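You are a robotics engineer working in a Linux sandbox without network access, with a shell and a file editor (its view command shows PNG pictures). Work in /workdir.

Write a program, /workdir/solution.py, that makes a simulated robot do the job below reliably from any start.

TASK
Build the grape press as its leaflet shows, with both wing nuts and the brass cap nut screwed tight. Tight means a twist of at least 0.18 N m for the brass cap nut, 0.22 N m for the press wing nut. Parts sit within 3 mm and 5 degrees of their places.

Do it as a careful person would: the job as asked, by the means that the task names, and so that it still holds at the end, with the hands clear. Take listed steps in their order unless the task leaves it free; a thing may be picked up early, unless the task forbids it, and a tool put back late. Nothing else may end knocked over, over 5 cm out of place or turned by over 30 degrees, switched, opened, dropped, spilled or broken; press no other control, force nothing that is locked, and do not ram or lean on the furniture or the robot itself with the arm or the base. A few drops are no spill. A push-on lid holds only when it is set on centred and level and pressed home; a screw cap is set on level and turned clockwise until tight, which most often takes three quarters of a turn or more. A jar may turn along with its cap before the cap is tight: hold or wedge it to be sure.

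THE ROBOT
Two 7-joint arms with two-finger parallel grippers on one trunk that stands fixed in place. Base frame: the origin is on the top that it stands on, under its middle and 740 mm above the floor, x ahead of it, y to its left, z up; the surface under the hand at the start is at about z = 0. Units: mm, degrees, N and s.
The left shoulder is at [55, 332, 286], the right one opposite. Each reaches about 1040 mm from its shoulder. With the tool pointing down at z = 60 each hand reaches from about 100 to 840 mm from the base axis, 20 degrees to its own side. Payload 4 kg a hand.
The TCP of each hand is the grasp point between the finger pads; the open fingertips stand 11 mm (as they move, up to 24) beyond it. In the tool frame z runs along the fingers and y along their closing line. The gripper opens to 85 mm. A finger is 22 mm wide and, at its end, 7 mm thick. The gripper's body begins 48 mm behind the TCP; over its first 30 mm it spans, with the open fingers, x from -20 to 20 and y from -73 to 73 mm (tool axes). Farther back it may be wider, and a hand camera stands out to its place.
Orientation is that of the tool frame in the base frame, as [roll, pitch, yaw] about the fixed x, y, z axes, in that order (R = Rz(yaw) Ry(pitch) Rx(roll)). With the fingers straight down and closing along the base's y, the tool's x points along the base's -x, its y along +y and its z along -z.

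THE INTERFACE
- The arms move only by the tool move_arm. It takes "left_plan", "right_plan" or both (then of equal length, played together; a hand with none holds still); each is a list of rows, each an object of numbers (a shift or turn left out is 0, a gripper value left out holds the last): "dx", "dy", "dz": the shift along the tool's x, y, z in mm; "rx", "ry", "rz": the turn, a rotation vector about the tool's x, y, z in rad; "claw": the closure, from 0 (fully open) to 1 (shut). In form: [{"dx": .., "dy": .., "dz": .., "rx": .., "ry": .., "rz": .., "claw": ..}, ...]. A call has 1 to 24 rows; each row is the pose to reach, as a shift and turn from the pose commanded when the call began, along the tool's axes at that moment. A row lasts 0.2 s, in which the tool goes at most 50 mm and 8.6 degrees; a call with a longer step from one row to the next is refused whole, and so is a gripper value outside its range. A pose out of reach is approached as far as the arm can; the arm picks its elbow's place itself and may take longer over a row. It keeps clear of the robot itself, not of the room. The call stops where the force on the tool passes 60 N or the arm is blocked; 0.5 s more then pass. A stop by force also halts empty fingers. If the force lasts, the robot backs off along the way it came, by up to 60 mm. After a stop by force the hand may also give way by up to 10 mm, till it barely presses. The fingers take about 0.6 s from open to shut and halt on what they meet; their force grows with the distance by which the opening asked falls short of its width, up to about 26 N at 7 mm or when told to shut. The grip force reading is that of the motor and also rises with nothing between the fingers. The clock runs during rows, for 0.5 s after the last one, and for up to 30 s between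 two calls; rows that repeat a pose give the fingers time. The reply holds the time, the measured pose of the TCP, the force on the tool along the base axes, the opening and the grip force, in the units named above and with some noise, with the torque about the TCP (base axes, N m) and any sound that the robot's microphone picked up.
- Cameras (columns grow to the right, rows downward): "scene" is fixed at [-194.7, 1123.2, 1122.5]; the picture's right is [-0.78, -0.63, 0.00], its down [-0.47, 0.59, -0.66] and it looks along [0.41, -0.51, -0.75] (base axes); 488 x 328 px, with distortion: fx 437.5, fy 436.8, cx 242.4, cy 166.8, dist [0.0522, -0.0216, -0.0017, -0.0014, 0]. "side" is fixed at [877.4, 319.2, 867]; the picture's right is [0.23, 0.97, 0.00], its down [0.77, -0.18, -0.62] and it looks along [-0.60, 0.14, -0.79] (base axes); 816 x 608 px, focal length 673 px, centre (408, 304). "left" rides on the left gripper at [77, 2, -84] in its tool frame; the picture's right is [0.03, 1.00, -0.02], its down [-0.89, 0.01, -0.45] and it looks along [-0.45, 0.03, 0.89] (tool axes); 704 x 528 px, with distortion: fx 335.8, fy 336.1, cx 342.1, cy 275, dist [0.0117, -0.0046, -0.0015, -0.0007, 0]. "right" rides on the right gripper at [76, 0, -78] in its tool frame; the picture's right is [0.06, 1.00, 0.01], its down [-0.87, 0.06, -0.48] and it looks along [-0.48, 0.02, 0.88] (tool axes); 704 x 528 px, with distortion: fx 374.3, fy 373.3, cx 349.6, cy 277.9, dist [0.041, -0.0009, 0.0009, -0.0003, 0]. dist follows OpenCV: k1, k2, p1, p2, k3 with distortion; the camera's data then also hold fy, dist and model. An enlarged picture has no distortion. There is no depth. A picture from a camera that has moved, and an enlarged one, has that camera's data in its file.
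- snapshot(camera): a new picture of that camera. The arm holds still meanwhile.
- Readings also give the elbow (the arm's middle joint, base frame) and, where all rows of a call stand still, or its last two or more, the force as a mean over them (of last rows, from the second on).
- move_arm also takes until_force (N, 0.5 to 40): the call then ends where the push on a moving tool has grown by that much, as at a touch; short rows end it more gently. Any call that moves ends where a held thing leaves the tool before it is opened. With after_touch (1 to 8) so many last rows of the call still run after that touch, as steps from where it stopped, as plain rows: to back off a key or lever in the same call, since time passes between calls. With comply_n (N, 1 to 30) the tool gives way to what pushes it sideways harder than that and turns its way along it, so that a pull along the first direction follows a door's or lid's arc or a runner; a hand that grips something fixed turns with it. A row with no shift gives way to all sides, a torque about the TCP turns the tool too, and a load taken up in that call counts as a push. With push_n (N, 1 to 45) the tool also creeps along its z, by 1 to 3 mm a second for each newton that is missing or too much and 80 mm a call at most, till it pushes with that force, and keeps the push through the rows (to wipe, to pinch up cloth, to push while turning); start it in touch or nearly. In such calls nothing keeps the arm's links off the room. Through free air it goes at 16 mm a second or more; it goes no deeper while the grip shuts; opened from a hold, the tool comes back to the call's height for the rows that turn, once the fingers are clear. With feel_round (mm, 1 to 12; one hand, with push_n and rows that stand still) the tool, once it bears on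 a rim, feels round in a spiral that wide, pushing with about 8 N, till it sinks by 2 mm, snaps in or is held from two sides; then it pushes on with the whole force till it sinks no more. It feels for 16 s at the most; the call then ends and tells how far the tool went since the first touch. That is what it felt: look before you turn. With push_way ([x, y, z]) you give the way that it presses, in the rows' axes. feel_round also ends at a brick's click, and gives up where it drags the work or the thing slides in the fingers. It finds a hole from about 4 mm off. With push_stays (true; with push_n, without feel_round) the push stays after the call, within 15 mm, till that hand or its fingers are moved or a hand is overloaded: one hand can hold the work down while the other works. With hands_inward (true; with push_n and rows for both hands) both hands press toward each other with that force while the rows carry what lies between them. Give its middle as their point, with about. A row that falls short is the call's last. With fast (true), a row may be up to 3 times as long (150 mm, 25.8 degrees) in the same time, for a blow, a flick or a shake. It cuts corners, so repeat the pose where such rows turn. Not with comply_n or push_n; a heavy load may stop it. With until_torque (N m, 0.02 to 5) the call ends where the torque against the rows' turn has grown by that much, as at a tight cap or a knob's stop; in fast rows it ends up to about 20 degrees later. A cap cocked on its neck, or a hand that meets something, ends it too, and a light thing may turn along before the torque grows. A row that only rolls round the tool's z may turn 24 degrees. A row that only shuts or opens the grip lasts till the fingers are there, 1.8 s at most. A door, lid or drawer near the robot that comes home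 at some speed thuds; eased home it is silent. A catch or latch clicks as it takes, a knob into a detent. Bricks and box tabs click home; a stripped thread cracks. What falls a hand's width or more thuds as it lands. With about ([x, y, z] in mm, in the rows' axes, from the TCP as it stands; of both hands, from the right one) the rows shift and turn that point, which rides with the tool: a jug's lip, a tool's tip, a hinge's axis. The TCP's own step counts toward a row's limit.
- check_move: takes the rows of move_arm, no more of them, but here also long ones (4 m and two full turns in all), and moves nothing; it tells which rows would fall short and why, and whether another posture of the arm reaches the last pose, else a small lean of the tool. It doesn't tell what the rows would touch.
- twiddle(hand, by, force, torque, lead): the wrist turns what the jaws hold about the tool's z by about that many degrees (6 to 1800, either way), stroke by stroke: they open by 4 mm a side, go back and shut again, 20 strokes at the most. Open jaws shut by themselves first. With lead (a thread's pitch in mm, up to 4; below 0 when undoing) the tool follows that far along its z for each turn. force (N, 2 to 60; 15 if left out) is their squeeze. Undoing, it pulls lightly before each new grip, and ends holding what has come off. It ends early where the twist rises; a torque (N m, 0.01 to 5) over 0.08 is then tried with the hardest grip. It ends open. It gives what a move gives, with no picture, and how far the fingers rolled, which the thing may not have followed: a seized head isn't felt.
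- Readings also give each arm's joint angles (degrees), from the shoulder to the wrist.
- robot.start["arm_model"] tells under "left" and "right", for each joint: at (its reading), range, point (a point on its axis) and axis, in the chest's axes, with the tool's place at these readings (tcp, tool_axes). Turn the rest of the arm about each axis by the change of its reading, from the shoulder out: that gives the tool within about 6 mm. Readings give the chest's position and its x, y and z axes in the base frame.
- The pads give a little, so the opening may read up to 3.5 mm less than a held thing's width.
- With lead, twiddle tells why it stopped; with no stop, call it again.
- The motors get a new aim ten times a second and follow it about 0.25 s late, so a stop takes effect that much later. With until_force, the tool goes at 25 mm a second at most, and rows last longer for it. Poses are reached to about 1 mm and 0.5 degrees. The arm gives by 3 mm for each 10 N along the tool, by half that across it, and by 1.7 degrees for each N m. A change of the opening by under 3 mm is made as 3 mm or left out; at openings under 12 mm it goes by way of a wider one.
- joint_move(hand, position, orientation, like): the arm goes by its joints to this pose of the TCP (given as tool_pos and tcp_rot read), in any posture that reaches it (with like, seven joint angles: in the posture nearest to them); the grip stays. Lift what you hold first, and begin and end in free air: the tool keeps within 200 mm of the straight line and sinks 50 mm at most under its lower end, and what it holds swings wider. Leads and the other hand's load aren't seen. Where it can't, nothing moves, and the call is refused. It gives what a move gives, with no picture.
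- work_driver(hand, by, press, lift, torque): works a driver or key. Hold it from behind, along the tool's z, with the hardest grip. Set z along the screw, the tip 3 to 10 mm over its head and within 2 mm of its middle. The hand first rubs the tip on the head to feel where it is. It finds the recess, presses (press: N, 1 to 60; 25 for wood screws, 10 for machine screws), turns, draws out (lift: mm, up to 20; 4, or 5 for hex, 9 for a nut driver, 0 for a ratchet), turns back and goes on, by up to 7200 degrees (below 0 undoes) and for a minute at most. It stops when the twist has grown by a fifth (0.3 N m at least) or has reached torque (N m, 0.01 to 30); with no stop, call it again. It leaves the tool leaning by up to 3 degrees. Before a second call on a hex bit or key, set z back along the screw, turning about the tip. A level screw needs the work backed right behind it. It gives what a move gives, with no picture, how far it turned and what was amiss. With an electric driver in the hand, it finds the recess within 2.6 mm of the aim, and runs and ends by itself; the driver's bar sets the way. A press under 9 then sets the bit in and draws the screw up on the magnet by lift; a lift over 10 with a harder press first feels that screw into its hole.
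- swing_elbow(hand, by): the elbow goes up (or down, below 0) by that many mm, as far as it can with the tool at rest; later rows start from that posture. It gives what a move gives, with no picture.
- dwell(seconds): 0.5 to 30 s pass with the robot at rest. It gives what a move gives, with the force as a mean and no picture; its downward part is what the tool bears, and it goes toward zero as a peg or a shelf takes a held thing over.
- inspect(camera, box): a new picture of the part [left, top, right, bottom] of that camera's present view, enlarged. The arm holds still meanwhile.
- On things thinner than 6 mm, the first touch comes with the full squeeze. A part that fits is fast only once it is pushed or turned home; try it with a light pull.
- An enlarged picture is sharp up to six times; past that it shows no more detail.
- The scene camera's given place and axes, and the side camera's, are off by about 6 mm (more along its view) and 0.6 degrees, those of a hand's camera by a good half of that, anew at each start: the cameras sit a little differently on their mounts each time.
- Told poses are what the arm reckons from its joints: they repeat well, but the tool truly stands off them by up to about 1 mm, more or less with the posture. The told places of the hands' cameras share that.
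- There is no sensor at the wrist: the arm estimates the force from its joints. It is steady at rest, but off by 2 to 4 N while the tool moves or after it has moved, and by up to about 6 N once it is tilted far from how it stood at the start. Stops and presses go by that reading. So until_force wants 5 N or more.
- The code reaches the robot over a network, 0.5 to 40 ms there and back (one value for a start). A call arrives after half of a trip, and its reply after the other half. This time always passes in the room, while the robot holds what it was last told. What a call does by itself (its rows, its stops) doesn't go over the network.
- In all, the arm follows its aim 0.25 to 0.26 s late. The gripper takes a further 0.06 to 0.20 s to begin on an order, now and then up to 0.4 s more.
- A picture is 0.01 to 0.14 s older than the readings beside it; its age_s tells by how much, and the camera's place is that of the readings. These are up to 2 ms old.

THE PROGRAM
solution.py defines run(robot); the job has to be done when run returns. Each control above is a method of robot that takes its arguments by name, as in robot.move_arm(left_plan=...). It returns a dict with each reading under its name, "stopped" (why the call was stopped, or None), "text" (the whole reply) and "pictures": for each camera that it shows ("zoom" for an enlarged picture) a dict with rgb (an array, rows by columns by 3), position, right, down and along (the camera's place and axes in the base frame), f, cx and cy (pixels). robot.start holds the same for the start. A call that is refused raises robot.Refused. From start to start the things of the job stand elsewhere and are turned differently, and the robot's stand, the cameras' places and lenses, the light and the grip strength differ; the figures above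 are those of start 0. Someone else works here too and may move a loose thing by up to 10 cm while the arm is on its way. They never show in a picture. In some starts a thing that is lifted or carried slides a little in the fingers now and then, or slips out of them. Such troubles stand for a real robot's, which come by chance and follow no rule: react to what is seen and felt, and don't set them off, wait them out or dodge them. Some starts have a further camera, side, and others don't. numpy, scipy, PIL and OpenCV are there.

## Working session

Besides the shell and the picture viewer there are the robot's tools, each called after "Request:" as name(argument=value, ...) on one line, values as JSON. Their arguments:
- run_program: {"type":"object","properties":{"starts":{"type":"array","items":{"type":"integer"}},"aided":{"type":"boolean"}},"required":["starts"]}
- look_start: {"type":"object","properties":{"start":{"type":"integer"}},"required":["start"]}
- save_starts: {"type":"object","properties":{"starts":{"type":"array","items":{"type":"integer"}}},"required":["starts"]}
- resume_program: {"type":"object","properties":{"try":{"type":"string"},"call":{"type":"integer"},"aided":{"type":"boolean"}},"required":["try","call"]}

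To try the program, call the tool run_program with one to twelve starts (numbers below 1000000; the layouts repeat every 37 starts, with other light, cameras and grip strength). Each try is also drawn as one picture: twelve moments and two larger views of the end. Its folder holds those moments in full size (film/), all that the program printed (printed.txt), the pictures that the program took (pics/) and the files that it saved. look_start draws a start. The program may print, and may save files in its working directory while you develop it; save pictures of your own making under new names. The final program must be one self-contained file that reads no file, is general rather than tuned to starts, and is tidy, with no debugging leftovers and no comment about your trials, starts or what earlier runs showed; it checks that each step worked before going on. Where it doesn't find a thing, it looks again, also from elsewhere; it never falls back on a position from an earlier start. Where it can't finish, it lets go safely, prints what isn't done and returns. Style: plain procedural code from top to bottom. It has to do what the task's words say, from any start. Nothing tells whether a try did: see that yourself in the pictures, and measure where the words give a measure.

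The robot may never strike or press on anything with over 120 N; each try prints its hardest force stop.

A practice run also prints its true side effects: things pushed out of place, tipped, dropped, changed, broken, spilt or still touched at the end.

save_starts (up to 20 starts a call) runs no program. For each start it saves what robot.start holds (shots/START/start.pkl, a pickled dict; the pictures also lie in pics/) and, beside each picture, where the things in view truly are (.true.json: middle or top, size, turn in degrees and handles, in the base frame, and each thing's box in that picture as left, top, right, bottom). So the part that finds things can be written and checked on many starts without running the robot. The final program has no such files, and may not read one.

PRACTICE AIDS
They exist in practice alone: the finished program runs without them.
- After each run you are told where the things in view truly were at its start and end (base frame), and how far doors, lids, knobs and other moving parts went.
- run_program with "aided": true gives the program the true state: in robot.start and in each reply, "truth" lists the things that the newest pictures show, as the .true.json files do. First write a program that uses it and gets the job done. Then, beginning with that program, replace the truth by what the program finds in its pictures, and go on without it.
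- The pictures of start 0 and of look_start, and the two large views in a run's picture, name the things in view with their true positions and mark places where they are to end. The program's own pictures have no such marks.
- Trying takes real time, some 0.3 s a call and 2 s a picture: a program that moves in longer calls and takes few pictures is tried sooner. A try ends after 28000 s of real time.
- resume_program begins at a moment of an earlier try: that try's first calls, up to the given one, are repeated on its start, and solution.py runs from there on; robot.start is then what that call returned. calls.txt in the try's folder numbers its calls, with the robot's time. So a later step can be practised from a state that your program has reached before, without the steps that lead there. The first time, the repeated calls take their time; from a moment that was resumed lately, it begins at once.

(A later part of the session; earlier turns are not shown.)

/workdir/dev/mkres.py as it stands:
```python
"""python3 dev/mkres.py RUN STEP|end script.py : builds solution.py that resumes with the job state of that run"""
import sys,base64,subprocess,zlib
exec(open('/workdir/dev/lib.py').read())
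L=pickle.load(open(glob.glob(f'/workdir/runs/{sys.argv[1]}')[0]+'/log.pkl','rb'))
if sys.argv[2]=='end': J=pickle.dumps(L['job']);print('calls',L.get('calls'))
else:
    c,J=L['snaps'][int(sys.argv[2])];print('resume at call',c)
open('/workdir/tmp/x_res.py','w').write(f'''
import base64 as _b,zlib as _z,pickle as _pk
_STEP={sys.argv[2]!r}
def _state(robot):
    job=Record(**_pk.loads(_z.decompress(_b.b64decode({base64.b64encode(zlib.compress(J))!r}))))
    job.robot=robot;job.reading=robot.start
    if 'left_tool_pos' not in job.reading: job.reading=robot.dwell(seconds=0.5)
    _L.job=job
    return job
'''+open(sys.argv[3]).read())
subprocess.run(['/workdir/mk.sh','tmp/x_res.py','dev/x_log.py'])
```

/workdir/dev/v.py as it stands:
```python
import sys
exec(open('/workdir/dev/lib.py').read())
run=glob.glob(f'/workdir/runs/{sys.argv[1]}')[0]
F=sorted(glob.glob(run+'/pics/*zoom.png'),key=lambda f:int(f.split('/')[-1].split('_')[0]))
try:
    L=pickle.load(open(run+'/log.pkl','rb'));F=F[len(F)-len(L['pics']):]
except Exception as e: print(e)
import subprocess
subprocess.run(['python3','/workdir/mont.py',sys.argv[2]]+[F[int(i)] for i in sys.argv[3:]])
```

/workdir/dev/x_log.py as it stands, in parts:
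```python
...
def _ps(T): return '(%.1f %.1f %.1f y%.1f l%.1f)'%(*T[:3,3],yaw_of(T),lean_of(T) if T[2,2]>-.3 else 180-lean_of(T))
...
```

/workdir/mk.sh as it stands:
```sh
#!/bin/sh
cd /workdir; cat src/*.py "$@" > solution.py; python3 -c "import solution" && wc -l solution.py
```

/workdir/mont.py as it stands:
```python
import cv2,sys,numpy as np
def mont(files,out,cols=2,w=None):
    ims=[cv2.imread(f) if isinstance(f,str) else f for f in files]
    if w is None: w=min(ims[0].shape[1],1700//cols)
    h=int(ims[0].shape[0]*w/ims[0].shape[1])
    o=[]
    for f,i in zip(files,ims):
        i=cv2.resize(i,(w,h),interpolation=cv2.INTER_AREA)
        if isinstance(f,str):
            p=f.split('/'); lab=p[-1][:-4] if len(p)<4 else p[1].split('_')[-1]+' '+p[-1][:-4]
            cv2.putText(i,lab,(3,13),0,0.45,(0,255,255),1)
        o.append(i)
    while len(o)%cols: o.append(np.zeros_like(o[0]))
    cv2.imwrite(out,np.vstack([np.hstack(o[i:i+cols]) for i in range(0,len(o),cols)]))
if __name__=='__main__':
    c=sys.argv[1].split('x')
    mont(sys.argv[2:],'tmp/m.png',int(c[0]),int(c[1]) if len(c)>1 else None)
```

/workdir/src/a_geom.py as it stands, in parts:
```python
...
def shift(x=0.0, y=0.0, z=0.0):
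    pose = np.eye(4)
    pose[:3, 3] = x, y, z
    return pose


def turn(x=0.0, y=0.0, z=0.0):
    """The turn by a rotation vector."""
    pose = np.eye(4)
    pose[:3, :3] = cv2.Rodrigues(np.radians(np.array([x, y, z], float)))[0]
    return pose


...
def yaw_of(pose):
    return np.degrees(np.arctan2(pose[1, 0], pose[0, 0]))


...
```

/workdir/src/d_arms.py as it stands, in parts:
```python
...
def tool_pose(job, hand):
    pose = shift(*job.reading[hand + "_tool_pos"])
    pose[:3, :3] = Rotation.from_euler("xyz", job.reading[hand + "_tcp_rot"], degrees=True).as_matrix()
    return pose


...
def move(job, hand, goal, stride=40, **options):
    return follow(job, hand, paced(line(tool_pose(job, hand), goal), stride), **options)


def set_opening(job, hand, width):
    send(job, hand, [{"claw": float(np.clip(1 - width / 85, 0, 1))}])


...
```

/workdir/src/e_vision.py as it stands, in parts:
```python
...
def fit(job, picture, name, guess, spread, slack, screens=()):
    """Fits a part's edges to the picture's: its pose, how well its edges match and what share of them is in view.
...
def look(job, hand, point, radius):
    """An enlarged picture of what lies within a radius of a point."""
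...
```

```bash
cd /workdir && grep -v '^ *$' runs/012_start1/printed.txt | cut -c1-250; python3 dev/v.py 012_start1 3x500 0 1 2 3 4 -1
```

```text
start t638.0 (423.6 117.9 205.2 y98.5 l0.7) q7 -132.1 F [-0.4, 1.1, -0.6] T [-0.22, 0.0, 0.11] w 20.5 stopped in row 6 (left hand): the force on the tool changed by as much as was asked; the commanded pose now li []
[[ 1.    0.    0.   -0.42]
 [ 0.   -1.    0.01 -0.19]
 [ 0.   -0.01 -1.   27.71]
 [ 0.    0.    0.    1.  ]]
dwell t639.0 (423.6 117.9 205.2 y98.5 l0.7) q7 -132.1 F [-0.6, 1.3, -1.2] T [-0.22, -0.02, 0.1] w 20.5  []
back t640.1 (423.6 117.9 205.1 y98.5 l0.7) q7 -132.1 F [-0.7, 1.1, -1.3] T [-0.15, -0.01, 0.08] w 59.9  []
shut t641.4 (423.6 117.9 205.1 y98.5 l0.7) q7 -132.1 F [-0.3, 1.1, -1.2] T [-0.1, 0.01, 0.08] w 20.5  []
 roll 0 0 t644.3 (423.9 118.0 204.8 y53.7 l0.6) q7 -90.9 F [-1.9, 0.8, 5.5] T [0.03, -0.28, 0.16] w 20.5  []
time_s: 644.3
left_tool_pos: [423.9, 118.0, 204.8]
left_tcp_rot: [179.6, -0.5, 53.7]
left_force: [-1.9, 0.8, 5.5]
left_torque: [0.03, -0.28, 0.16]
left_grip_width: 20.5
left_gripper_force: 39.9
left_joint angles: [19.0, 22.0, -15.5, 100.1, 7.3, 58.5, -90.9]
left_elbow: [208.9, 284.0, 677.0]
right_tool_pos: [168.9, -663.1, 399.7]
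right_tcp_rot: [-179.8, 0.0, -71.7]
right_force: [1.5, 0.0, 0.0]
right_torque: [-0.04, 0.18, 0.18]
right_grip_width: 48.1
right_gripper_force: 0.1
right_joint angles: [-10.9, 8.3, 72.5, 85.9, -8.0, 91.6, 11.4]
right_elbow: [124.0, -352.0, 700.9]
left joints allow a turn about the tool's z of: [320.0, -160.0]
chest position: [0.0, -0.1, 285.7]
chest axes: [[1.0, 0.0, 0.0001], [0.0, 1.0, 0.0], [-0.0001, 0.0, 1.0]]
 roll 0 1 t646.5 (423.6 117.6 204.8 y8.6 l0.9) q7 -50.7 F [-0.6, 1.7, 4.9] T [-0.16, 0.22, 0.34] w 20.5  []
 roll 0 2 t648.5 (423.6 117.4 204.5 y-36.5 l0.7) q7 -10.3 F [-2.2, 2.4, 6.3] T [-0.28, 0.02, -0.01] w 20.5  []
 roll 0 3 t652.2 (423.4 117.2 204.3 y-81.2 l0.7) q7 28.1 F [0.3, 4.4, 5.6] T [-0.09, 0.11, 0.24] w 20.5  []
back t659.6 (423.6 118.1 201.5 y98.9 l0.5) q7 -130.5 F [-0.7, 0.6, 0.1] T [-0.01, -0.16, 0.21] w 60.8  []
shut t660.7 (423.6 118.0 201.5 y98.5 l0.5) q7 -130.1 F [-0.5, 0.0, 0.6] T [0.06, 0.02, 0.19] w 20.5  []
 roll 1 0 t662.8 (423.8 117.9 201.3 y53.6 l0.7) q7 -89.4 F [-1.0, 1.3, 5.5] T [0.19, 0.11, 0.02] w 20.5  []
 roll 1 1 t664.9 (424.0 117.7 200.8 y8.6 l0.4) q7 -48.7 F [-1.2, 0.6, 5.3] T [-0.07, 0.06, 0.09] w 20.5  []
 roll 1 2 t667.0 (423.9 117.5 200.5 y-36.2 l0.6) q7 -9.0 F [-0.9, 0.9, 4.9] T [0.12, 0.16, 0.05] w 20.5  []
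 roll 1 3 t669.9 (423.6 117.3 200.3 y-81.4 l0.6) q7 30.3 F [-0.9, 0.9, 5.9] T [0.11, 0.05, 0.07] w 20.5  []
back t677.8 (423.2 117.7 197.6 y98.7 l0.8) q7 -129.7 F [0.5, 0.0, -1.5] T [-0.11, 0.0, -0.04] w 59.9  []
shut t678.9 (423.7 117.8 197.6 y98.7 l0.9) q7 -129.7 F [2.7, 0.1, -2.1] T [-0.06, 0.04, -0.01] w 20.5  []
 roll 2 0 t681.8 (423.8 117.7 197.1 y53.5 l0.6) q7 -88.3 F [-1.2, 0.3, 4.4] T [0.05, -0.15, 0.13] w 20.5  []
 roll 2 1 t683.9 (423.8 117.5 196.8 y8.7 l0.8) q7 -48.2 F [-1.0, 2.1, 8.2] T [0.03, 0.0, 0.2] w 20.5  []
 roll 2 2 t686.0 (423.7 117.6 196.6 y-36.4 l0.7) q7 -8.0 F [0.3, 1.3, 3.9] T [-0.06, 0.01, 0.21] w 20.5  []
 roll 2 3 t688.1 (423.6 117.4 196.3 y-81.5 l0.7) q7 31.1 F [-0.5, 1.9, 6.2] T [0.03, 0.04, 0.26] w 20.5  []
back t695.5 (423.7 117.2 192.8 y98.6 l0.5) q7 -128.2 F [0.5, 1.2, -1.1] T [-0.12, 0.0, -0.09] w 60.8  []
shut t696.6 (423.7 117.7 193.6 y98.6 l0.5) q7 -128.1 F [1.6, -0.9, 1.1] T [0.06, -0.01, 0.04] w 20.5  []
 roll 3 0 t699.1 (423.7 117.7 193.5 y53.6 l0.7) q7 -87.6 F [0.3, 2.2, 6.3] T [-0.03, 0.35, 0.21] w 20.5  []
 roll 3 1 t701.3 (423.7 117.7 193.5 y8.7 l0.6) q7 -47.1 F [-1.5, 2.0, 8.1] T [-0.13, -0.07, 0.24] w 20.5  []
 roll 3 2 t703.4 (423.8 117.7 193.5 y-36.2 l0.6) q7 -7.1 F [-1.2, 0.7, 6.7] T [0.0, -0.12, 0.3] w 20.5  []
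 roll 3 3 t705.5 (423.7 117.5 193.5 y-81.1 l0.5) q7 31.9 F [1.1, 0.0, 5.6] T [0.02, 0.25, -0.02] w 20.5  []
back t712.8 (424.0 117.8 190.9 y98.5 l0.7) q7 -126.4 F [-0.3, 0.6, -1.0] T [-0.04, -0.06, 0.09] w 60.8  []
shut t714.4 (424.1 117.7 190.8 y98.6 l0.7) q7 -126.5 F [-0.5, 0.4, -0.7] T [-0.03, -0.1, 0.08] w 23.5  []
 roll 4 0 t716.5 (424.5 117.5 190.6 y53.6 l1.0) q7 -86.0 F [0.4, -0.4, 3.9] T [0.0, -0.03, 0.08] w 23.2  []
 roll 4 1 t719.0 (424.6 117.5 190.5 y9.0 l0.9) q7 -46.2 F [1.0, 1.8, 3.8] T [0.13, 0.02, 0.0] w 23.2  []
   !send left 8 {'about': [-0.4212463878894681, -0.19320430767265862, 27.708968850725256], 'push_n': 6, 'until_torque': 0.3} stopped in row 4 (left hand): the torque grew by the amount asked; the commanded pose is now the measured one [] (424.8 117.0
 roll 4 2 t720.7 (424.8 117.0 190.5 y-11.1 l0.9) q7 -28.2 F [1.0, 0.7, -1.0] T [0.13, 0.22, 0.09] w 23.2 stopped in row 4 (left hand): the torque grew by the amount asked; the commanded pose is now the measured one []
time_s: 720.7
left_tool_pos: [424.8, 117.0, 190.5]
left_tcp_rot: [-179.6, -0.8, -11.1]
left_force: [1.0, 0.7, -1.0]
left_torque: [0.13, 0.22, 0.09]
left_grip_width: 23.2
left_gripper_force: 39.1
left_joint angles: [17.6, 23.4, -18.0, 101.4, 9.3, 56.0, -28.2]
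left_elbow: [219.1, 286.1, 673.1]
right_tool_pos: [168.9, -663.1, 399.7]
right_tcp_rot: [-179.8, 0.0, -71.7]
right_force: [1.5, 0.2, 0.2]
right_torque: [-0.08, 0.18, 0.18]
right_grip_width: 48.1
right_gripper_force: 0.0
right_joint angles: [-11.0, 8.3, 72.4, 85.9, -8.0, 91.6, 11.3]
right_elbow: [122.9, -352.0, 701.0]
left joints allow a turn about the tool's z of: [260.0, -220.0]
chest position: [0.0, -0.1, 285.7]
chest axes: [[1.0, 0.0, 0.0], [0.0, 1.0, 0.0], [0.0, 0.0, 1.0]]
stopped in row 4 (left hand): the torque grew by the amount asked; the commanded pose is now the measured one
dwell t721.7 (424.8 117.0 190.5 y-11.1 l0.9) q7 -28.2 F [1.1, 0.7, -1.2] T [0.09, 0.23, 0.09] w 23.2  []
[t722 w644 p7] END
```

View /workdir/tmp/m.png

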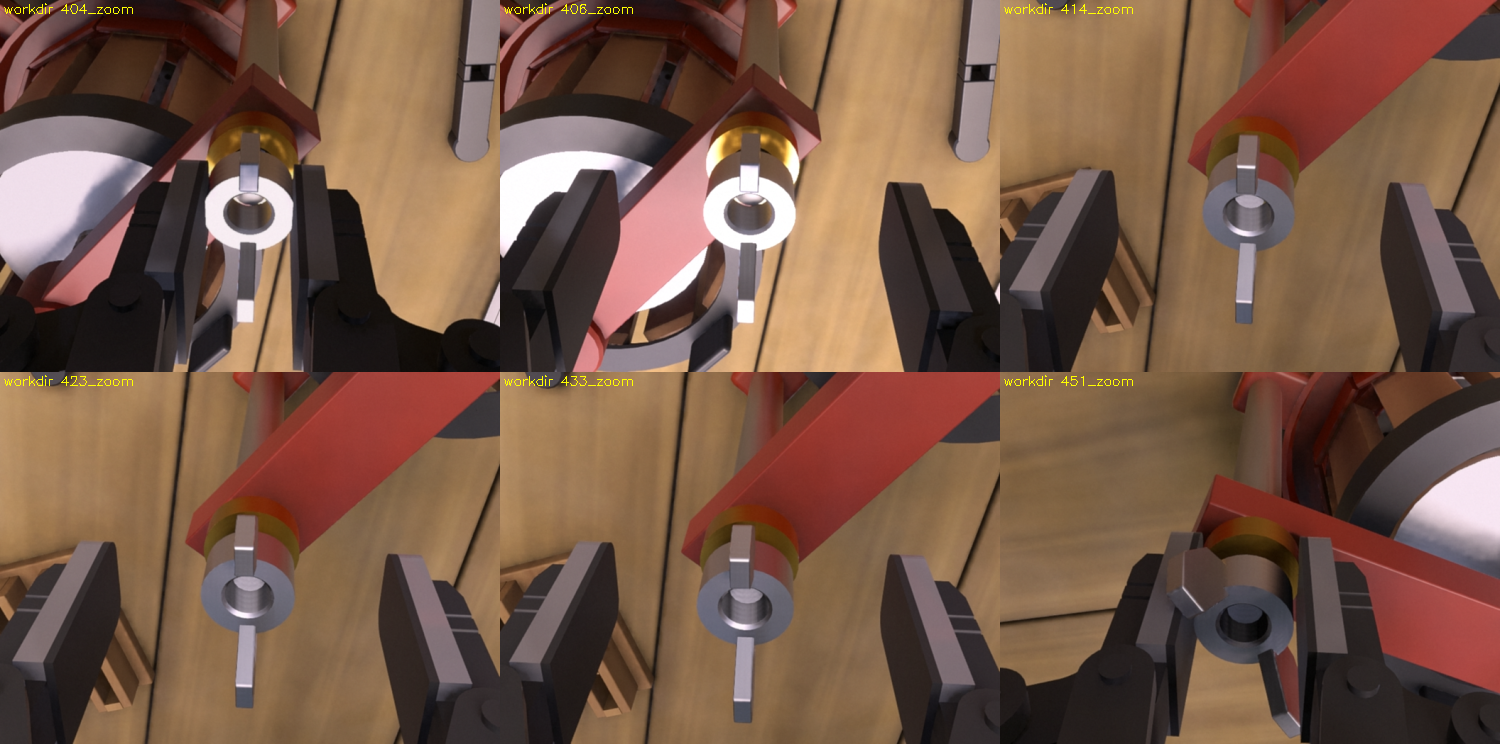

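```bash
cd /workdir && cat > dev/e1.py <<'E'
def st(job,h,tag):
    T=tool_pose(job,h);r=job.reading
    print(tag,'t%.1f'%r['time_s'],_ps(T),'q7 %.1f'%r[h+'_joint angles'][6],'F',r[h+'_force'],'T',r[h+'_torque'],'w',r[h+'_grip_width'],(r['stopped'] or '')[:70],[l for l in r['text'].split('\n') if 'sound' in l or 'hear' in l])
def run(robot):
    job=_state(robot);plan=job.plan;h=plan.hand
    axis=plan.held[:3,3].tolist()
    def roll(by,step=6,lead=0,**o):
        n=int(np.ceil(abs(by)/step))
        job.reading=robot.move_arm(**{h+'_plan':[{'rz':float(np.radians(by*(i+1)/n)),'dz':float(lead*by/360*(i+1)/n)} for i in range(n)]},about=axis,**o)
    def see():
        g=tool_pose(job,h)@plan.held
        p=look(job,h,g[:3,3],45)
        b=max([fit(job,p,'wing nut',g@turn(z=a),(2,2,2,1,1,8),2) for a in(0,10,20)],key=lambda s:s.score)
        E=inv(job.base.pose)@b.pose
        print('    nut %.2f'%b.score,E[:3,3]/job.size,'yaw %.1f'%yaw_of(b.pose),'rel %.1f'%yaw_of(inv(g)@b.pose));return b.pose
    home=tool_pose(job,h)
    see()
    for k in range(14):
        roll(180,7.5,2,until_torque=0.3,**({'push_n':6} if k==0 else {}));st(job,h,' roll %d'%k)
        if job.reading['stopped']: break
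        z=tool_pose(job,h)[2,3]
        set_opening(job,h,60)
        see()
        roll(-180,7.5)
        home[2,3]=z;move(job,h,home)
        set_opening(job,h,0);st(job,h,'shut')
    job.reading=robot.dwell(seconds=0.5);st(job,h,'dwell');see()
    for i in range(22):
        roll(3,1);st(job,h,' more');see()
        if abs(job.reading[h+'_torque'][2])>2.5: break
    set_opening(job,h,60);see()
    move(job,h,shift(z=80)@tool_pose(job,h))
E
python3 dev/mkres.py 011_start1 end dev/e1.py
```

```text
1204 solution.py
calls None
```

Request:
resume_program(try="011_start1", call=356)

```text
start 1: the program ran to its end; ended at 688 s after 57 calls; force stops 0; side effects: none; picture: runs/013_start1/film.png
truly, at the start (base frame, mm): grape press base middle [365.0, 41.0, 88.0], turned -122.0 degrees; strainer disc middle [104.0, 116.0, 7.0], turned -154.0 degrees; oak stave middle [660.0, 360.0, 53.0], turned -62.0 degrees; oak stave middle [625.0, 342.0, 53.0], turned -62.0 degrees; oak stave middle [590.0, 324.0, 53.0], turned 117.0 degrees; oak stave middle [555.0, 305.0, 53.0], turned -62.0 degrees; oak stave middle [520.0, 287.0, 53.0], turned -62.0 degrees; oak stave middle [632.0, 416.0, 53.0], turned -62.0 degrees; oak stave middle [596.0, 397.0, 53.0], turned 118.0 degrees; oak stave middle [561.0, 379.0, 53.0], turned -62.0 degrees; oak stave middle [526.0, 361.0, 53.0], turned -64.0 degrees; oak stave middle [491.0, 342.0, 53.0], turned -62.0 degrees; basket hoop middle [499.0, -228.0, 12.0], turned 96.0 degrees; press crossbar middle [301.0, 303.0, 44.0], turned -10.0 degrees; spindle handle middle [547.0, 94.0, 3.0], turned 103.0 degrees; thick washer middle [356.0, -105.0, 0.0], turned 32.0 degrees
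truly, at the end (base frame, mm): grape press base middle [365.0, 41.0, 88.0], turned -122.0 degrees; strainer disc middle [372.0, 36.0, 36.0], turned -14.0 degrees; oak stave middle [402.0, 82.0, 72.0], turned 149.0 degrees; oak stave middle [370.0, 90.0, 72.0], turned -175.0 degrees; oak stave middle [409.0, -6.0, 72.0], turned 41.0 degrees; oak stave middle [345.0, -11.0, 72.0], turned -32.0 degrees; oak stave middle [339.0, 76.0, 72.0], turned -139.0 degrees; oak stave middle [323.0, 48.0, 72.0], turned -104.0 degrees; oak stave middle [378.0, -19.0, 72.0], turned -175.0 degrees; oak stave middle [424.0, 57.0, 72.0], turned -68.0 degrees; oak stave middle [427.0, 23.0, 72.0], turned 77.0 degrees; oak stave middle [323.0, 15.0, 72.0], turned 112.0 degrees; basket hoop middle [376.0, 34.0, 122.0], turned 59.0 degrees; press crossbar middle [373.0, 36.0, 152.0], turned 59.0 degrees; spindle handle middle [547.0, 94.0, 3.0], turned 103.0 degrees; thick washer middle [323.0, -46.0, 166.0], turned 170.0 degrees
```

```bash
cd /workdir && grep -v '^ *$' runs/013_start1/printed.txt | cut -c1-200
```

```text
    nut 0.72 [101.9    0.12 193.08] yaw 98.3 rel 0.0
 roll 0 t644.6 (423.5 117.4 204.5 y-81.4 l0.8) q7 28.4 F [-2.2, 1.4, 3.3] T [0.01, -0.35, 0.06] w 20.5  []
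    nut 0.71 [102.35  -0.12 192.53] yaw -81.3 rel 0.3
shut t653.5 (423.6 117.5 205.0 y98.5 l0.9) q7 -130.6 F [0.5, -1.8, -1.1] T [0.02, -0.26, 0.01] w 20.5  []
 roll 1 t658.6 (423.5 117.7 204.5 y-15.6 l0.7) q7 -27.9 F [1.1, -0.3, -0.5] T [0.05, -0.04, 0.07] w 20.5 stopped in row 16 (left hand): the torque grew by the amount asked; th []
dwell t659.6 (423.5 117.7 204.5 y-15.6 l0.7) q7 -27.9 F [1.0, -1.0, -0.4] T [0.08, -0.05, 0.06] w 20.5  []
    nut 0.71 [102.34   0.12 192.06] yaw -15.1 rel 0.7
 more t660.8 (423.5 117.7 204.5 y-18.6 l0.7) q7 -25.2 F [-0.5, -1.1, -0.3] T [0.14, -0.05, -0.03] w 20.5  []
    nut 0.69 [102.41   0.13 192.25] yaw -18.0 rel 0.8
 more t662.0 (423.4 117.7 204.4 y-21.5 l0.7) q7 -22.6 F [0.8, 0.7, 0.1] T [-0.13, 0.17, 0.0] w 20.5  []
    nut 0.66 [102.4    0.04 191.83] yaw -20.9 rel 0.8
 more t663.1 (423.4 117.7 204.4 y-24.3 l0.6) q7 -20.0 F [-0.5, 0.3, 0.1] T [0.01, -0.13, 0.08] w 20.5  []
    nut 0.66 [102.4   -0.01 191.76] yaw -23.7 rel 0.7
 more t664.3 (423.4 117.7 204.4 y-27.4 l0.6) q7 -17.2 F [-0.2, 0.3, -0.8] T [-0.29, -0.04, -0.02] w 20.5  []
    nut 0.65 [102.37   0.05 191.88] yaw -26.8 rel 0.8
 more t665.5 (423.4 117.7 204.4 y-30.6 l0.7) q7 -14.4 F [-1.1, 0.1, -0.5] T [0.04, -0.19, 0.08] w 20.5  []
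    nut 0.69 [102.4    0.08 191.96] yaw -29.9 rel 0.9
 more t666.6 (423.4 117.7 204.4 y-33.7 l0.6) q7 -11.6 F [-0.1, -0.6, -1.1] T [0.04, 0.1, -0.02] w 20.5  []
    nut 0.69 [102.49   0.04 191.84] yaw -33.0 rel 0.8
 more t667.8 (423.4 117.8 204.4 y-36.6 l0.6) q7 -9.0 F [-0.1, 0.0, -0.1] T [0.08, 0.09, 0.25] w 20.5  []
    nut 0.70 [102.41   0.29 191.81] yaw -35.9 rel 0.9
 more t669.0 (423.4 117.8 204.4 y-39.5 l0.6) q7 -6.5 F [1.0, -0.5, -1.1] T [0.29, 0.24, 0.18] w 20.5  []
    nut 0.67 [102.29   0.13 192.17] yaw -38.8 rel 0.8
 more t670.1 (423.4 117.8 204.4 y-42.5 l0.6) q7 -3.8 F [0.5, 0.4, 0.1] T [0.1, 0.1, 0.17] w 20.5  []
    nut 0.67 [102.42   0.08 192.05] yaw -41.9 rel 0.8
 more t671.3 (423.4 117.8 204.4 y-45.4 l0.6) q7 -1.2 F [1.4, 0.5, 0.4] T [-0.08, 0.22, 0.1] w 20.5  []
    nut 0.67 [102.52  -0.08 191.89] yaw -44.8 rel 0.8
 more t672.4 (423.4 117.8 204.3 y-48.4 l0.6) q7 1.5 F [0.2, -0.2, 0.5] T [-0.04, 0.1, 0.15] w 20.5  []
    nut 0.68 [102.29  -0.05 192.  ] yaw -47.8 rel 0.8
 more t673.6 (423.4 117.9 204.3 y-51.8 l0.6) q7 4.5 F [1.0, -0.8, -0.8] T [0.22, 0.27, 0.06] w 20.5  []
    nut 0.68 [102.44   0.   191.86] yaw -51.3 rel 0.6
 more t674.8 (423.3 117.8 204.3 y-54.5 l0.7) q7 6.6 F [0.7, 0.8, -0.8] T [0.04, -0.03, 0.0] w 20.5  []
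    nut 0.68 [102.23  -0.08 191.95] yaw -53.9 rel 0.8
 more t675.9 (423.4 117.8 204.3 y-57.6 l0.7) q7 9.3 F [0.0, 1.1, -1.5] T [0.02, -0.03, 0.15] w 20.5  []
    nut 0.68 [102.14  -0.05 192.15] yaw -56.8 rel 1.0
 more t677.1 (423.4 117.8 204.3 y-60.6 l0.6) q7 12.0 F [-0.5, 0.2, 0.3] T [0.09, -0.02, 0.25] w 20.5  []
    nut 0.68 [102.36  -0.16 191.93] yaw -59.9 rel 0.9
 more t678.2 (423.4 117.8 204.3 y-63.4 l0.6) q7 14.3 F [0.3, 0.3, -1.5] T [-0.08, -0.09, 0.1] w 20.5  []
    nut 0.70 [102.42  -0.07 191.89] yaw -62.6 rel 1.0
 more t679.4 (423.4 117.8 204.3 y-66.5 l0.6) q7 17.1 F [-0.6, 0.1, -0.2] T [0.09, -0.22, 0.05] w 20.5  []
    nut 0.70 [102.39  -0.18 191.87] yaw -65.7 rel 1.0
 more t680.6 (423.4 117.8 204.2 y-69.6 l0.6) q7 19.8 F [0.9, -0.3, -1.2] T [0.05, 0.04, 0.09] w 20.5  []
    nut 0.70 [102.37  -0.01 191.9 ] yaw -68.8 rel 1.0
 more t681.7 (423.5 117.8 204.2 y-72.7 l0.6) q7 22.5 F [-0.6, 0.3, 0.0] T [-0.11, -0.11, -0.02] w 20.5  []
    nut 0.71 [102.4   -0.34 191.7 ] yaw -72.0 rel 0.9
 more t682.9 (423.5 117.8 204.2 y-75.4 l0.6) q7 24.8 F [0.2, 0.2, -0.4] T [0.21, 0.07, -0.01] w 20.5  []
    nut 0.71 [102.16  -0.08 191.79] yaw -74.7 rel 0.9
 more t684.0 (423.4 117.8 204.2 y-78.7 l0.7) q7 27.7 F [2.6, 1.9, 0.1] T [0.03, 0.21, 0.12] w 20.5  []
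    nut 0.68 [102.37  -0.1  192.01] yaw -77.9 rel 1.0
 more t685.2 (423.5 117.8 204.2 y-81.7 l0.6) q7 30.3 F [1.8, 1.8, 0.3] T [0.04, 0.17, 0.05] w 20.5  []
    nut 0.67 [102.33  -0.05 191.71] yaw -81.0 rel 0.9
    nut 0.72 [102.37   0.08 191.67] yaw -81.1 rel 0.8
[t688 w146 p26] END
```

```bash
cd /workdir && cat > dev/e1.py <<'E'
def st(job,h,tag):
    T=tool_pose(job,h);r=job.reading
    print(tag,'t%.1f'%r['time_s'],'z%.1f y%.1f'%(T[2,3],yaw_of(T)),'F',r[h+'_force'],'T',r[h+'_torque'][2],'w',r[h+'_grip_width'],(r['stopped'] or '')[:50],[l for l in r['text'].split('\n') if 'sound' in l or 'hear' in l or 'crack' in l] or '',end='')
def run(robot):
    job=_state(robot);plan=job.plan;h=plan.hand
    axis=plan.held[:3,3].tolist()
    def roll(by,step=6,lead=0,**o):
        n=int(np.ceil(abs(by)/step))
        job.reading=robot.move_arm(**{h+'_plan':[{'rz':float(np.radians(by*(i+1)/n)),'dz':float(lead*by/360*(i+1)/n)} for i in range(n)]},**({'about':axis} if step<9 else {}),**o)
    def see():
        g=tool_pose(job,h)@plan.held
        p=look(job,h,g[:3,3],45)
        b=max([fit(job,p,'wing nut',g@turn(z=a),(2,2,2,1,1,8),2) for a in(0,12,24,36)],key=lambda s:s.score)
        E=inv(job.base.pose)@b.pose
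        print('    nut %.2f'%b.score,E[:3,3]/job.size,'yaw %.1f'%yaw_of(b.pose),'rel %.1f'%yaw_of(inv(g)@b.pose));return E[2,3]/job.size,yaw_of(inv(g)@b.pose)
    home=tool_pose(job,h)
    z,rel=see();slips=0
    for k in range(20):
        if z>185.3:
            roll(180,7.5,1.5,until_torque=0.6,**({'push_n':6} if k==0 else {}));st(job,h,' roll %d'%k)
            z,rel=see()
            if job.reading['stopped']: z=0
            else: z=-z
        if 0<=z<=185.3:
            while 1:
                left=180-(yaw_of(home)-yaw_of(tool_pose(job,h))+90)%360+90
                if left<2 and not slips: break
                roll(4 if slips else min(15,left),3,1.5);st(job,h,' more');z,rel=see()
                slips+=abs(rel)>3
                if slips>14 or abs(job.reading[h+'_torque'][2])>2.5: slips=99;break
        if slips: break
        z=abs(z)
        home[2,3]=tool_pose(job,h)[2,3]
        set_opening(job,h,60)
        roll(-180,20)
        move(job,h,home)
        set_opening(job,h,0)
    set_opening(job,h,60);see()
    move(job,h,shift(z=80)@tool_pose(job,h))
E
python3 dev/mkres.py 011_start1 end dev/e1.py
```

```text
1211 solution.py
calls None
```

Request:
resume_program(try="011_start1", call=356)

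```text
start 1: the program ran to its end; ended at 789 s after 100 calls; force stops 0; side effects: none; picture: runs/014_start1/film.png
truly, at the start (base frame, mm): grape press base middle [365.0, 41.0, 88.0], turned -122.0 degrees; strainer disc middle [104.0, 116.0, 7.0], turned -154.0 degrees; oak stave middle [660.0, 360.0, 53.0], turned -62.0 degrees; oak stave middle [625.0, 342.0, 53.0], turned -62.0 degrees; oak stave middle [590.0, 324.0, 53.0], turned 117.0 degrees; oak stave middle [555.0, 305.0, 53.0], turned -62.0 degrees; oak stave middle [520.0, 287.0, 53.0], turned -62.0 degrees; oak stave middle [632.0, 416.0, 53.0], turned -62.0 degrees; oak stave middle [596.0, 397.0, 53.0], turned 118.0 degrees; oak stave middle [561.0, 379.0, 53.0], turned -62.0 degrees; oak stave middle [526.0, 361.0, 53.0], turned -64.0 degrees; oak stave middle [491.0, 342.0, 53.0], turned -62.0 degrees; basket hoop middle [499.0, -228.0, 12.0], turned 96.0 degrees; press crossbar middle [301.0, 303.0, 44.0], turned -10.0 degrees; spindle handle middle [547.0, 94.0, 3.0], turned 103.0 degrees; thick washer middle [356.0, -105.0, 0.0], turned 32.0 degrees
truly, at the end (base frame, mm): grape press base middle [365.0, 41.0, 88.0], turned -122.0 degrees; strainer disc middle [372.0, 36.0, 36.0], turned -14.0 degrees; oak stave middle [402.0, 83.0, 72.0], turned 149.0 degrees; oak stave middle [370.0, 90.0, 72.0], turned -174.0 degrees; oak stave middle [408.0, -6.0, 72.0], turned 40.0 degrees; oak stave middle [345.0, -11.0, 72.0], turned -32.0 degrees; oak stave middle [339.0, 77.0, 72.0], turned -139.0 degrees; oak stave middle [322.0, 48.0, 72.0], turned -104.0 degrees; oak stave middle [377.0, -19.0, 72.0], turned -176.0 degrees; oak stave middle [424.0, 57.0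, 72.0], turned -68.0 degrees; oak stave middle [426.0, 23.0, 72.0], turned 77.0 degrees; oak stave middle [323.0, 15.0, 72.0], turned 112.0 degrees; basket hoop middle [375.0, 34.0, 122.0], turned 59.0 degrees; press crossbar middle [373.0, 36.0, 152.0], turned 59.0 degrees; spindle handle middle [547.0, 94.0, 3.0], turned 103.0 degrees; thick washer middle [323.0, -46.0, 166.0], turned 170.0 degrees
```

```bash
cd /workdir && grep -v '^ *$' runs/014_start1/printed.txt | cut -c1-200
```

```text
    nut 0.72 [101.9    0.12 193.08] yaw 98.3 rel 0.0
 roll 0 t643.3 z204.5 y-81.5 F [-1.3, 2.7, 5.5] T 0.34 w 20.5      nut 0.68 [102.18  -0.15 192.47] yaw -81.4 rel 0.3
 roll 1 t655.6 z203.1 y-81.5 F [0.2, 3.3, -0.7] T 0.09 w 20.5      nut 0.65 [102.46  -0.06 191.81] yaw -81.0 rel 0.7
 roll 2 t667.0 z202.4 y-81.6 F [3.2, -2.0, -0.4] T 0.08 w 20.5      nut 0.68 [102.38  -0.07 190.79] yaw -81.0 rel 0.8
 roll 3 t679.2 z200.8 y-81.5 F [-0.6, -0.5, -0.5] T 0.09 w 20.5      nut 0.68 [102.39  -0.34 190.04] yaw -80.9 rel 0.8
 roll 4 t690.9 z200.6 y-81.5 F [0.8, 2.7, 0.4] T 0.15 w 20.5      nut 0.69 [102.46  -0.12 189.53] yaw -80.5 rel 1.2
 roll 5 t704.6 z199.8 y-81.6 F [2.3, -1.7, 0.2] T 0.17 w 20.5      nut 0.66 [102.31  -0.14 188.7 ] yaw -80.2 rel 1.6
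 roll 6 t716.5 z199.1 y-82.0 F [-0.8, -0.9, -0.9] T 0.09 w 20.5      nut 0.67 [102.17  -0.23 188.07] yaw -80.0 rel 2.2
 roll 7 t728.9 z198.6 y-81.5 F [1.9, 3.2, 0.1] T 0.25 w 20.5      nut 0.67 [102.52  -0.17 187.3 ] yaw -79.2 rel 2.4
 roll 8 t741.4 z197.6 y-81.7 F [-1.0, 2.2, -1.5] T 0.2 w 20.5      nut 0.69 [102.41  -0.04 186.48] yaw -78.9 rel 3.0
 roll 9 t753.3 z196.5 y-81.8 F [-0.8, -0.5, -0.4] T 0.02 w 20.5      nut 0.68 [102.26  -0.28 185.95] yaw -78.7 rel 3.3
 roll 10 t765.1 z195.7 y-81.5 F [-0.6, -2.4, -0.7] T 0.22 w 20.5      nut 0.65 [102.4   -0.29 184.94] yaw -77.9 rel 3.8
 more t773.2 z195.8 y83.2 F [-0.5, 1.0, -0.3] T 0.06 w 20.5      nut 0.70 [102.16  -0.2  184.52] yaw 87.2 rel 4.2
 more t774.2 z195.7 y79.2 F [0.4, 0.3, 1.3] T 0.19 w 20.5      nut 0.66 [101.89  -0.04 184.74] yaw 83.3 rel 4.3
 more t775.1 z195.7 y75.5 F [-0.9, -1.1, -1.5] T 0.08 w 20.5      nut 0.62 [102.12  -0.1  184.33] yaw 79.6 rel 4.3
 more t776.1 z195.7 y71.1 F [-0.7, 0.8, 0.5] T 0.06 w 20.5      nut 0.61 [102.22  -0.06 184.47] yaw 75.1 rel 4.2
 more t777.0 z195.7 y67.4 F [-0.1, 0.3, -0.5] T -0.05 w 20.5      nut 0.68 [102.1    0.06 184.68] yaw 71.4 rel 4.2
 more t778.0 z195.7 y63.5 F [0.6, -1.1, -0.3] T 0.04 w 20.5      nut 0.66 [102.22   0.04 184.57] yaw 67.5 rel 4.2
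 more t779.0 z195.7 y59.3 F [0.1, 0.2, -0.5] T 0.11 w 20.5      nut 0.71 [102.02  -0.05 184.41] yaw 63.3 rel 4.2
 more t779.9 z195.7 y55.2 F [0.0, -0.3, 0.3] T 0.19 w 20.5      nut 0.69 [102.01   0.01 184.69] yaw 59.2 rel 4.2
 more t780.9 z195.6 y51.2 F [0.7, 0.4, 0.0] T 0.1 w 20.5      nut 0.69 [102.17   0.14 184.9 ] yaw 55.3 rel 4.3
 more t781.8 z195.6 y47.5 F [1.0, 0.6, 0.8] T 0.02 w 20.5      nut 0.70 [102.36  -0.17 184.64] yaw 51.5 rel 4.2
 more t782.8 z195.6 y43.5 F [0.8, -0.3, 0.5] T 0.14 w 20.5      nut 0.68 [102.56   0.05 184.83] yaw 47.6 rel 4.3
 more t783.8 z195.5 y39.2 F [0.0, 0.2, 0.8] T 0.07 w 20.5      nut 0.66 [102.25   0.17 184.52] yaw 43.4 rel 4.3
 more t784.7 z195.5 y35.5 F [-0.8, -0.9, -0.8] T 0.01 w 20.5      nut 0.69 [102.32  -0.04 184.72] yaw 39.6 rel 4.3
 more t785.7 z195.5 y31.5 F [0.0, -0.1, -0.9] T -0.06 w 20.5      nut 0.68 [102.53  -0.23 184.66] yaw 35.6 rel 4.3
 more t786.7 z195.5 y27.3 F [-0.6, -0.1, 0.5] T 0.14 w 20.5      nut 0.63 [102.54   0.   184.6 ] yaw 31.4 rel 4.3
    nut 0.70 [102.31   0.03 184.46] yaw 31.5 rel 4.4
[t789 w350 p28] END
```

```bash
cd /workdir && tail -6 runs/014_start1/calls.txt && cat > dev/e2.py <<'E'
def st(job,h,tag):
    T=tool_pose(job,h);r=job.reading
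    print(tag,'t%.1f'%r['time_s'],'z%.1f y%.1f'%(T[2,3],yaw_of(T)),'F',r[h+'_force'],'T',r[h+'_torque'][2],'w',r[h+'_grip_width'],(r['stopped'] or '')[:50],[l for l in r['text'].split('\n') if 'sound' in l or 'hear' in l or 'crack' in l] or '',end='')
def run(robot):
    job=_state(robot);plan=job.plan;h=plan.hand
    axis=plan.held[:3,3].tolist()
    def roll(by,step=6,lead=0,**o):
        n=int(np.ceil(abs(by)/step))
        job.reading=robot.move_arm(**{h+'_plan':[{'rz':float(np.radians(by*(i+1)/n)),'dz':float(lead*by/360*(i+1)/n)} for i in range(n)]},**({'about':axis} if step<9 else {}),**o)
    def see():
        g=tool_pose(job,h)@plan.held
        p=look(job,h,g[:3,3],45)
        b=max([fit(job,p,'wing nut',g@turn(z=a),(2,2,2,1,1,8),2) for a in(0,12,24,36)],key=lambda s:s.score)
        E=inv(job.base.pose)@b.pose
        print('    nut %.2f'%b.score,E[:3,3]/job.size,'yaw %.1f'%yaw_of(b.pose),'rel %.1f'%yaw_of(inv(g)@b.pose));return E[2,3]/job.size,yaw_of(inv(g)@b.pose)
    z,rel=see()
    for i in range(50):
        roll(4 if rel>6 else 10,3,1.5);st(job,h,' more');z,rel=see()
        if abs(job.reading[h+'_torque'][2])>1.6 or rel>55 or job.reading[h+'_joint angles'][6]>160: break
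    set_opening(job,h,60);see()
    move(job,h,shift(z=80)@tool_pose(job,h))
E
python3 dev/mkres.py 011_start1 end dev/e2.py
```

```text
451 785.7 s inspect
452 786.7 s move_arm
453 786.7 s inspect
454 787.8 s move_arm
455 787.8 s inspect
456 789.0 s move_arm
1193 solution.py
calls None
```

Request:
resume_program(try="014_start1", call=452)

```text
start 1: the program ran to its end; ended at 817 s after 56 calls; force stops 0; side effects: none; picture: runs/015_start1/film.png
truly, at the start (base frame, mm): grape press base middle [365.0, 41.0, 88.0], turned -122.0 degrees; strainer disc middle [104.0, 116.0, 7.0], turned -154.0 degrees; oak stave middle [660.0, 360.0, 53.0], turned -62.0 degrees; oak stave middle [625.0, 342.0, 53.0], turned -62.0 degrees; oak stave middle [590.0, 324.0, 53.0], turned 117.0 degrees; oak stave middle [555.0, 305.0, 53.0], turned -62.0 degrees; oak stave middle [520.0, 287.0, 53.0], turned -62.0 degrees; oak stave middle [632.0, 416.0, 53.0], turned -62.0 degrees; oak stave middle [596.0, 397.0, 53.0], turned 118.0 degrees; oak stave middle [561.0, 379.0, 53.0], turned -62.0 degrees; oak stave middle [526.0, 361.0, 53.0], turned -64.0 degrees; oak stave middle [491.0, 342.0, 53.0], turned -62.0 degrees; basket hoop middle [499.0, -228.0, 12.0], turned 96.0 degrees; press crossbar middle [301.0, 303.0, 44.0], turned -10.0 degrees; spindle handle middle [547.0, 94.0, 3.0], turned 103.0 degrees; thick washer middle [356.0, -105.0, 0.0], turned 32.0 degrees
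truly, at the end (base frame, mm): grape press base middle [365.0, 40.0, 88.0], turned -123.0 degrees; strainer disc middle [372.0, 35.0, 36.0], turned -15.0 degrees; oak stave middle [404.0, 80.0, 72.0], turned 147.0 degrees; oak stave middle [371.0, 88.0, 72.0], turned -176.0 degrees; oak stave middle [407.0, -8.0, 72.0], turned 39.0 degrees; oak stave middle [343.0, -11.0, 72.0], turned -34.0 degrees; oak stave middle [340.0, 77.0, 72.0], turned -141.0 degrees; oak stave middle [322.0, 49.0, 72.0], turned -105.0 degrees; oak stave middle [375.0, -20.0, 72.0], turned -177.0 degrees; oak stave middle [424.0, 54.0, 72.0], turned -70.0 degrees; oak stave middle [425.0, 20.0, 72.0], turned 75.0 degrees; oak stave middle [322.0, 15.0, 72.0], turned 110.0 degrees; basket hoop middle [374.0, 33.0, 122.0], turned 57.0 degrees; press crossbar middle [372.0, 34.0, 152.0], turned 57.0 degrees; spindle handle middle [547.0, 94.0, 3.0], turned 103.0 degrees; thick washer middle [321.0, -46.0, 166.0], turned 168.0 degrees
```

```bash
cd /workdir && grep -v '^ *$' runs/015_start1/printed.txt | cut -c1-200
```

```text
    nut 0.62 [102.27   0.03 184.71] yaw 31.4 rel 4.3
 more t788.1 z195.4 y17.4 F [-0.4, 1.1, -0.3] T 0.2 w 20.5      nut 0.71 [102.33   0.16 184.54] yaw 21.7 rel 4.5
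 more t789.4 z195.3 y7.3 F [-3.0, 3.5, -0.8] T 0.08 w 20.5      nut 0.67 [102.42  -0.09 184.56] yaw 11.8 rel 4.7
 more t790.8 z195.3 y-2.6 F [0.5, 1.3, -1.3] T 0.17 w 20.5      nut 0.69 [102.09  -0.12 184.44] yaw 1.8 rel 4.6
 more t792.1 z195.2 y-12.6 F [-0.3, -0.5, -0.4] T 0.02 w 20.5      nut 0.65 [102.29   0.18 184.5 ] yaw -8.1 rel 4.6
 more t793.5 z195.2 y-22.9 F [-1.6, 3.6, 0.3] T 0.23 w 20.5      nut 0.67 [102.39  -0.17 184.6 ] yaw -18.1 rel 5.0
 more t794.9 z195.1 y-32.6 F [-2.7, 0.8, -1.1] T 0.36 w 20.5      nut 0.67 [102.35   0.29 184.43] yaw -27.7 rel 5.1
 more t796.2 z195.1 y-42.7 F [0.9, 0.6, -1.1] T 0.09 w 20.0      nut 0.68 [102.42  -0.03 184.52] yaw -30.7 rel 12.2
 more t797.2 z195.1 y-46.8 F [-1.3, -0.2, 0.1] T -0.05 w 19.7      nut 0.65 [102.39  -0.38 184.52] yaw -30.7 rel 16.2
 more t798.1 z195.1 y-50.7 F [-0.5, 1.5, -0.5] T 0.17 w 19.2      nut 0.65 [102.41  -0.19 184.38] yaw -30.8 rel 20.1
 more t799.1 z195.1 y-54.3 F [-1.1, -0.3, -1.1] T 0.19 w 19.2      nut 0.64 [102.37  -0.35 184.38] yaw -32.6 rel 21.9
 more t800.1 z195.0 y-58.4 F [-0.4, 0.2, -0.8] T 0.14 w 18.9      nut 0.60 [102.4   -0.14 184.45] yaw -36.0 rel 22.6
 more t801.1 z195.0 y-62.2 F [0.7, 0.0, 0.3] T 0.31 w 19.2      nut 0.55 [102.59  -0.   184.27] yaw -39.1 rel 23.3
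 more t802.0 z195.0 y-66.3 F [-0.7, 0.6, -0.1] T 0.46 w 19.2      nut 0.58 [102.71  -0.04 184.05] yaw -42.1 rel 24.4
 more t803.0 z195.0 y-69.8 F [0.4, -0.4, 0.2] T 0.45 w 19.2      nut 0.59 [102.54   0.05 184.29] yaw -44.5 rel 25.5
 more t804.0 z195.0 y-73.7 F [-0.2, 0.5, 0.4] T 0.67 w 19.7      nut 0.57 [102.52   0.04 184.1 ] yaw -46.3 rel 27.6
 more t804.9 z194.9 y-78.2 F [-0.8, -0.4, 0.4] T 0.39 w 20.0      nut 0.61 [102.63  -0.19 184.29] yaw -46.6 rel 31.8
 more t805.9 z194.9 y-81.8 F [0.9, 2.4, 0.4] T 0.48 w 20.0      nut 0.61 [102.45  -0.42 184.33] yaw -47.5 rel 34.5
 more t806.9 z194.9 y-85.6 F [1.1, 2.4, -0.5] T 0.65 w 20.5      nut 0.63 [102.25  -0.36 184.35] yaw -50.6 rel 35.2
 more t807.8 z194.9 y-89.5 F [3.5, 1.9, 0.7] T 0.65 w 20.5      nut 0.60 [102.56  -0.27 184.24] yaw -54.1 rel 35.6
 more t808.8 z194.9 y-93.1 F [2.5, 2.4, 0.8] T 1.01 w 20.5      nut 0.64 [102.62  -0.31 183.83] yaw -57.2 rel 36.1
 more t809.8 z194.9 y-97.1 F [3.2, 1.7, -0.4] T 0.98 w 20.5      nut 0.62 [102.57  -0.27 183.95] yaw -60.8 rel 36.4
 more t810.8 z195.1 y-100.9 F [2.3, 0.7, 0.2] T 1.27 w 20.5      nut 0.62 [102.21  -1.63 183.96] yaw -64.3 rel 36.8
 more t811.7 z195.1 y-104.6 F [6.4, 0.4, -0.2] T 0.96 w 20.8      nut 0.61 [102.16  -2.18 184.01] yaw -67.7 rel 37.1
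 more t812.7 z195.1 y-108.3 F [6.2, -3.2, 0.3] T 1.4 w 20.8      nut 0.62 [101.92  -2.48 183.92] yaw -71.2 rel 37.3
 more t813.7 z195.1 y-112.3 F [5.4, -1.5, -0.3] T 1.36 w 20.8      nut 0.63 [101.81  -2.98 184.05] yaw -74.8 rel 37.7
 more t814.6 z195.5 y-115.9 F [6.9, -4.2, -0.8] T 1.64 w 21.3      nut 0.65 [101.14  -3.62 184.29] yaw -78.0 rel 38.1
    nut 0.66 [100.69  -3.96 184.22] yaw -78.4 rel 40.6
[t817 w451 p28] END
```

```bash
cd /workdir
ls runs/011_start3/film; python3 - <<'E'
import cv2
im=cv2.imread('/workdir/runs/011_start3/film.png');print(im.shape);cv2.imwrite('/workdir/tmp/m.png',cv2.resize(im[600:],None,fx=1.3,fy=1.3))
E
```

```text
00_0s.png
01_17s.png
02_43s.png
03_62s.png
04_83s.png
05_111s.png
06_136s.png
07_172s.png
08_203s.png
09_247s.png
10_314s.png
11_356s.png
(1000, 1280, 3)
```

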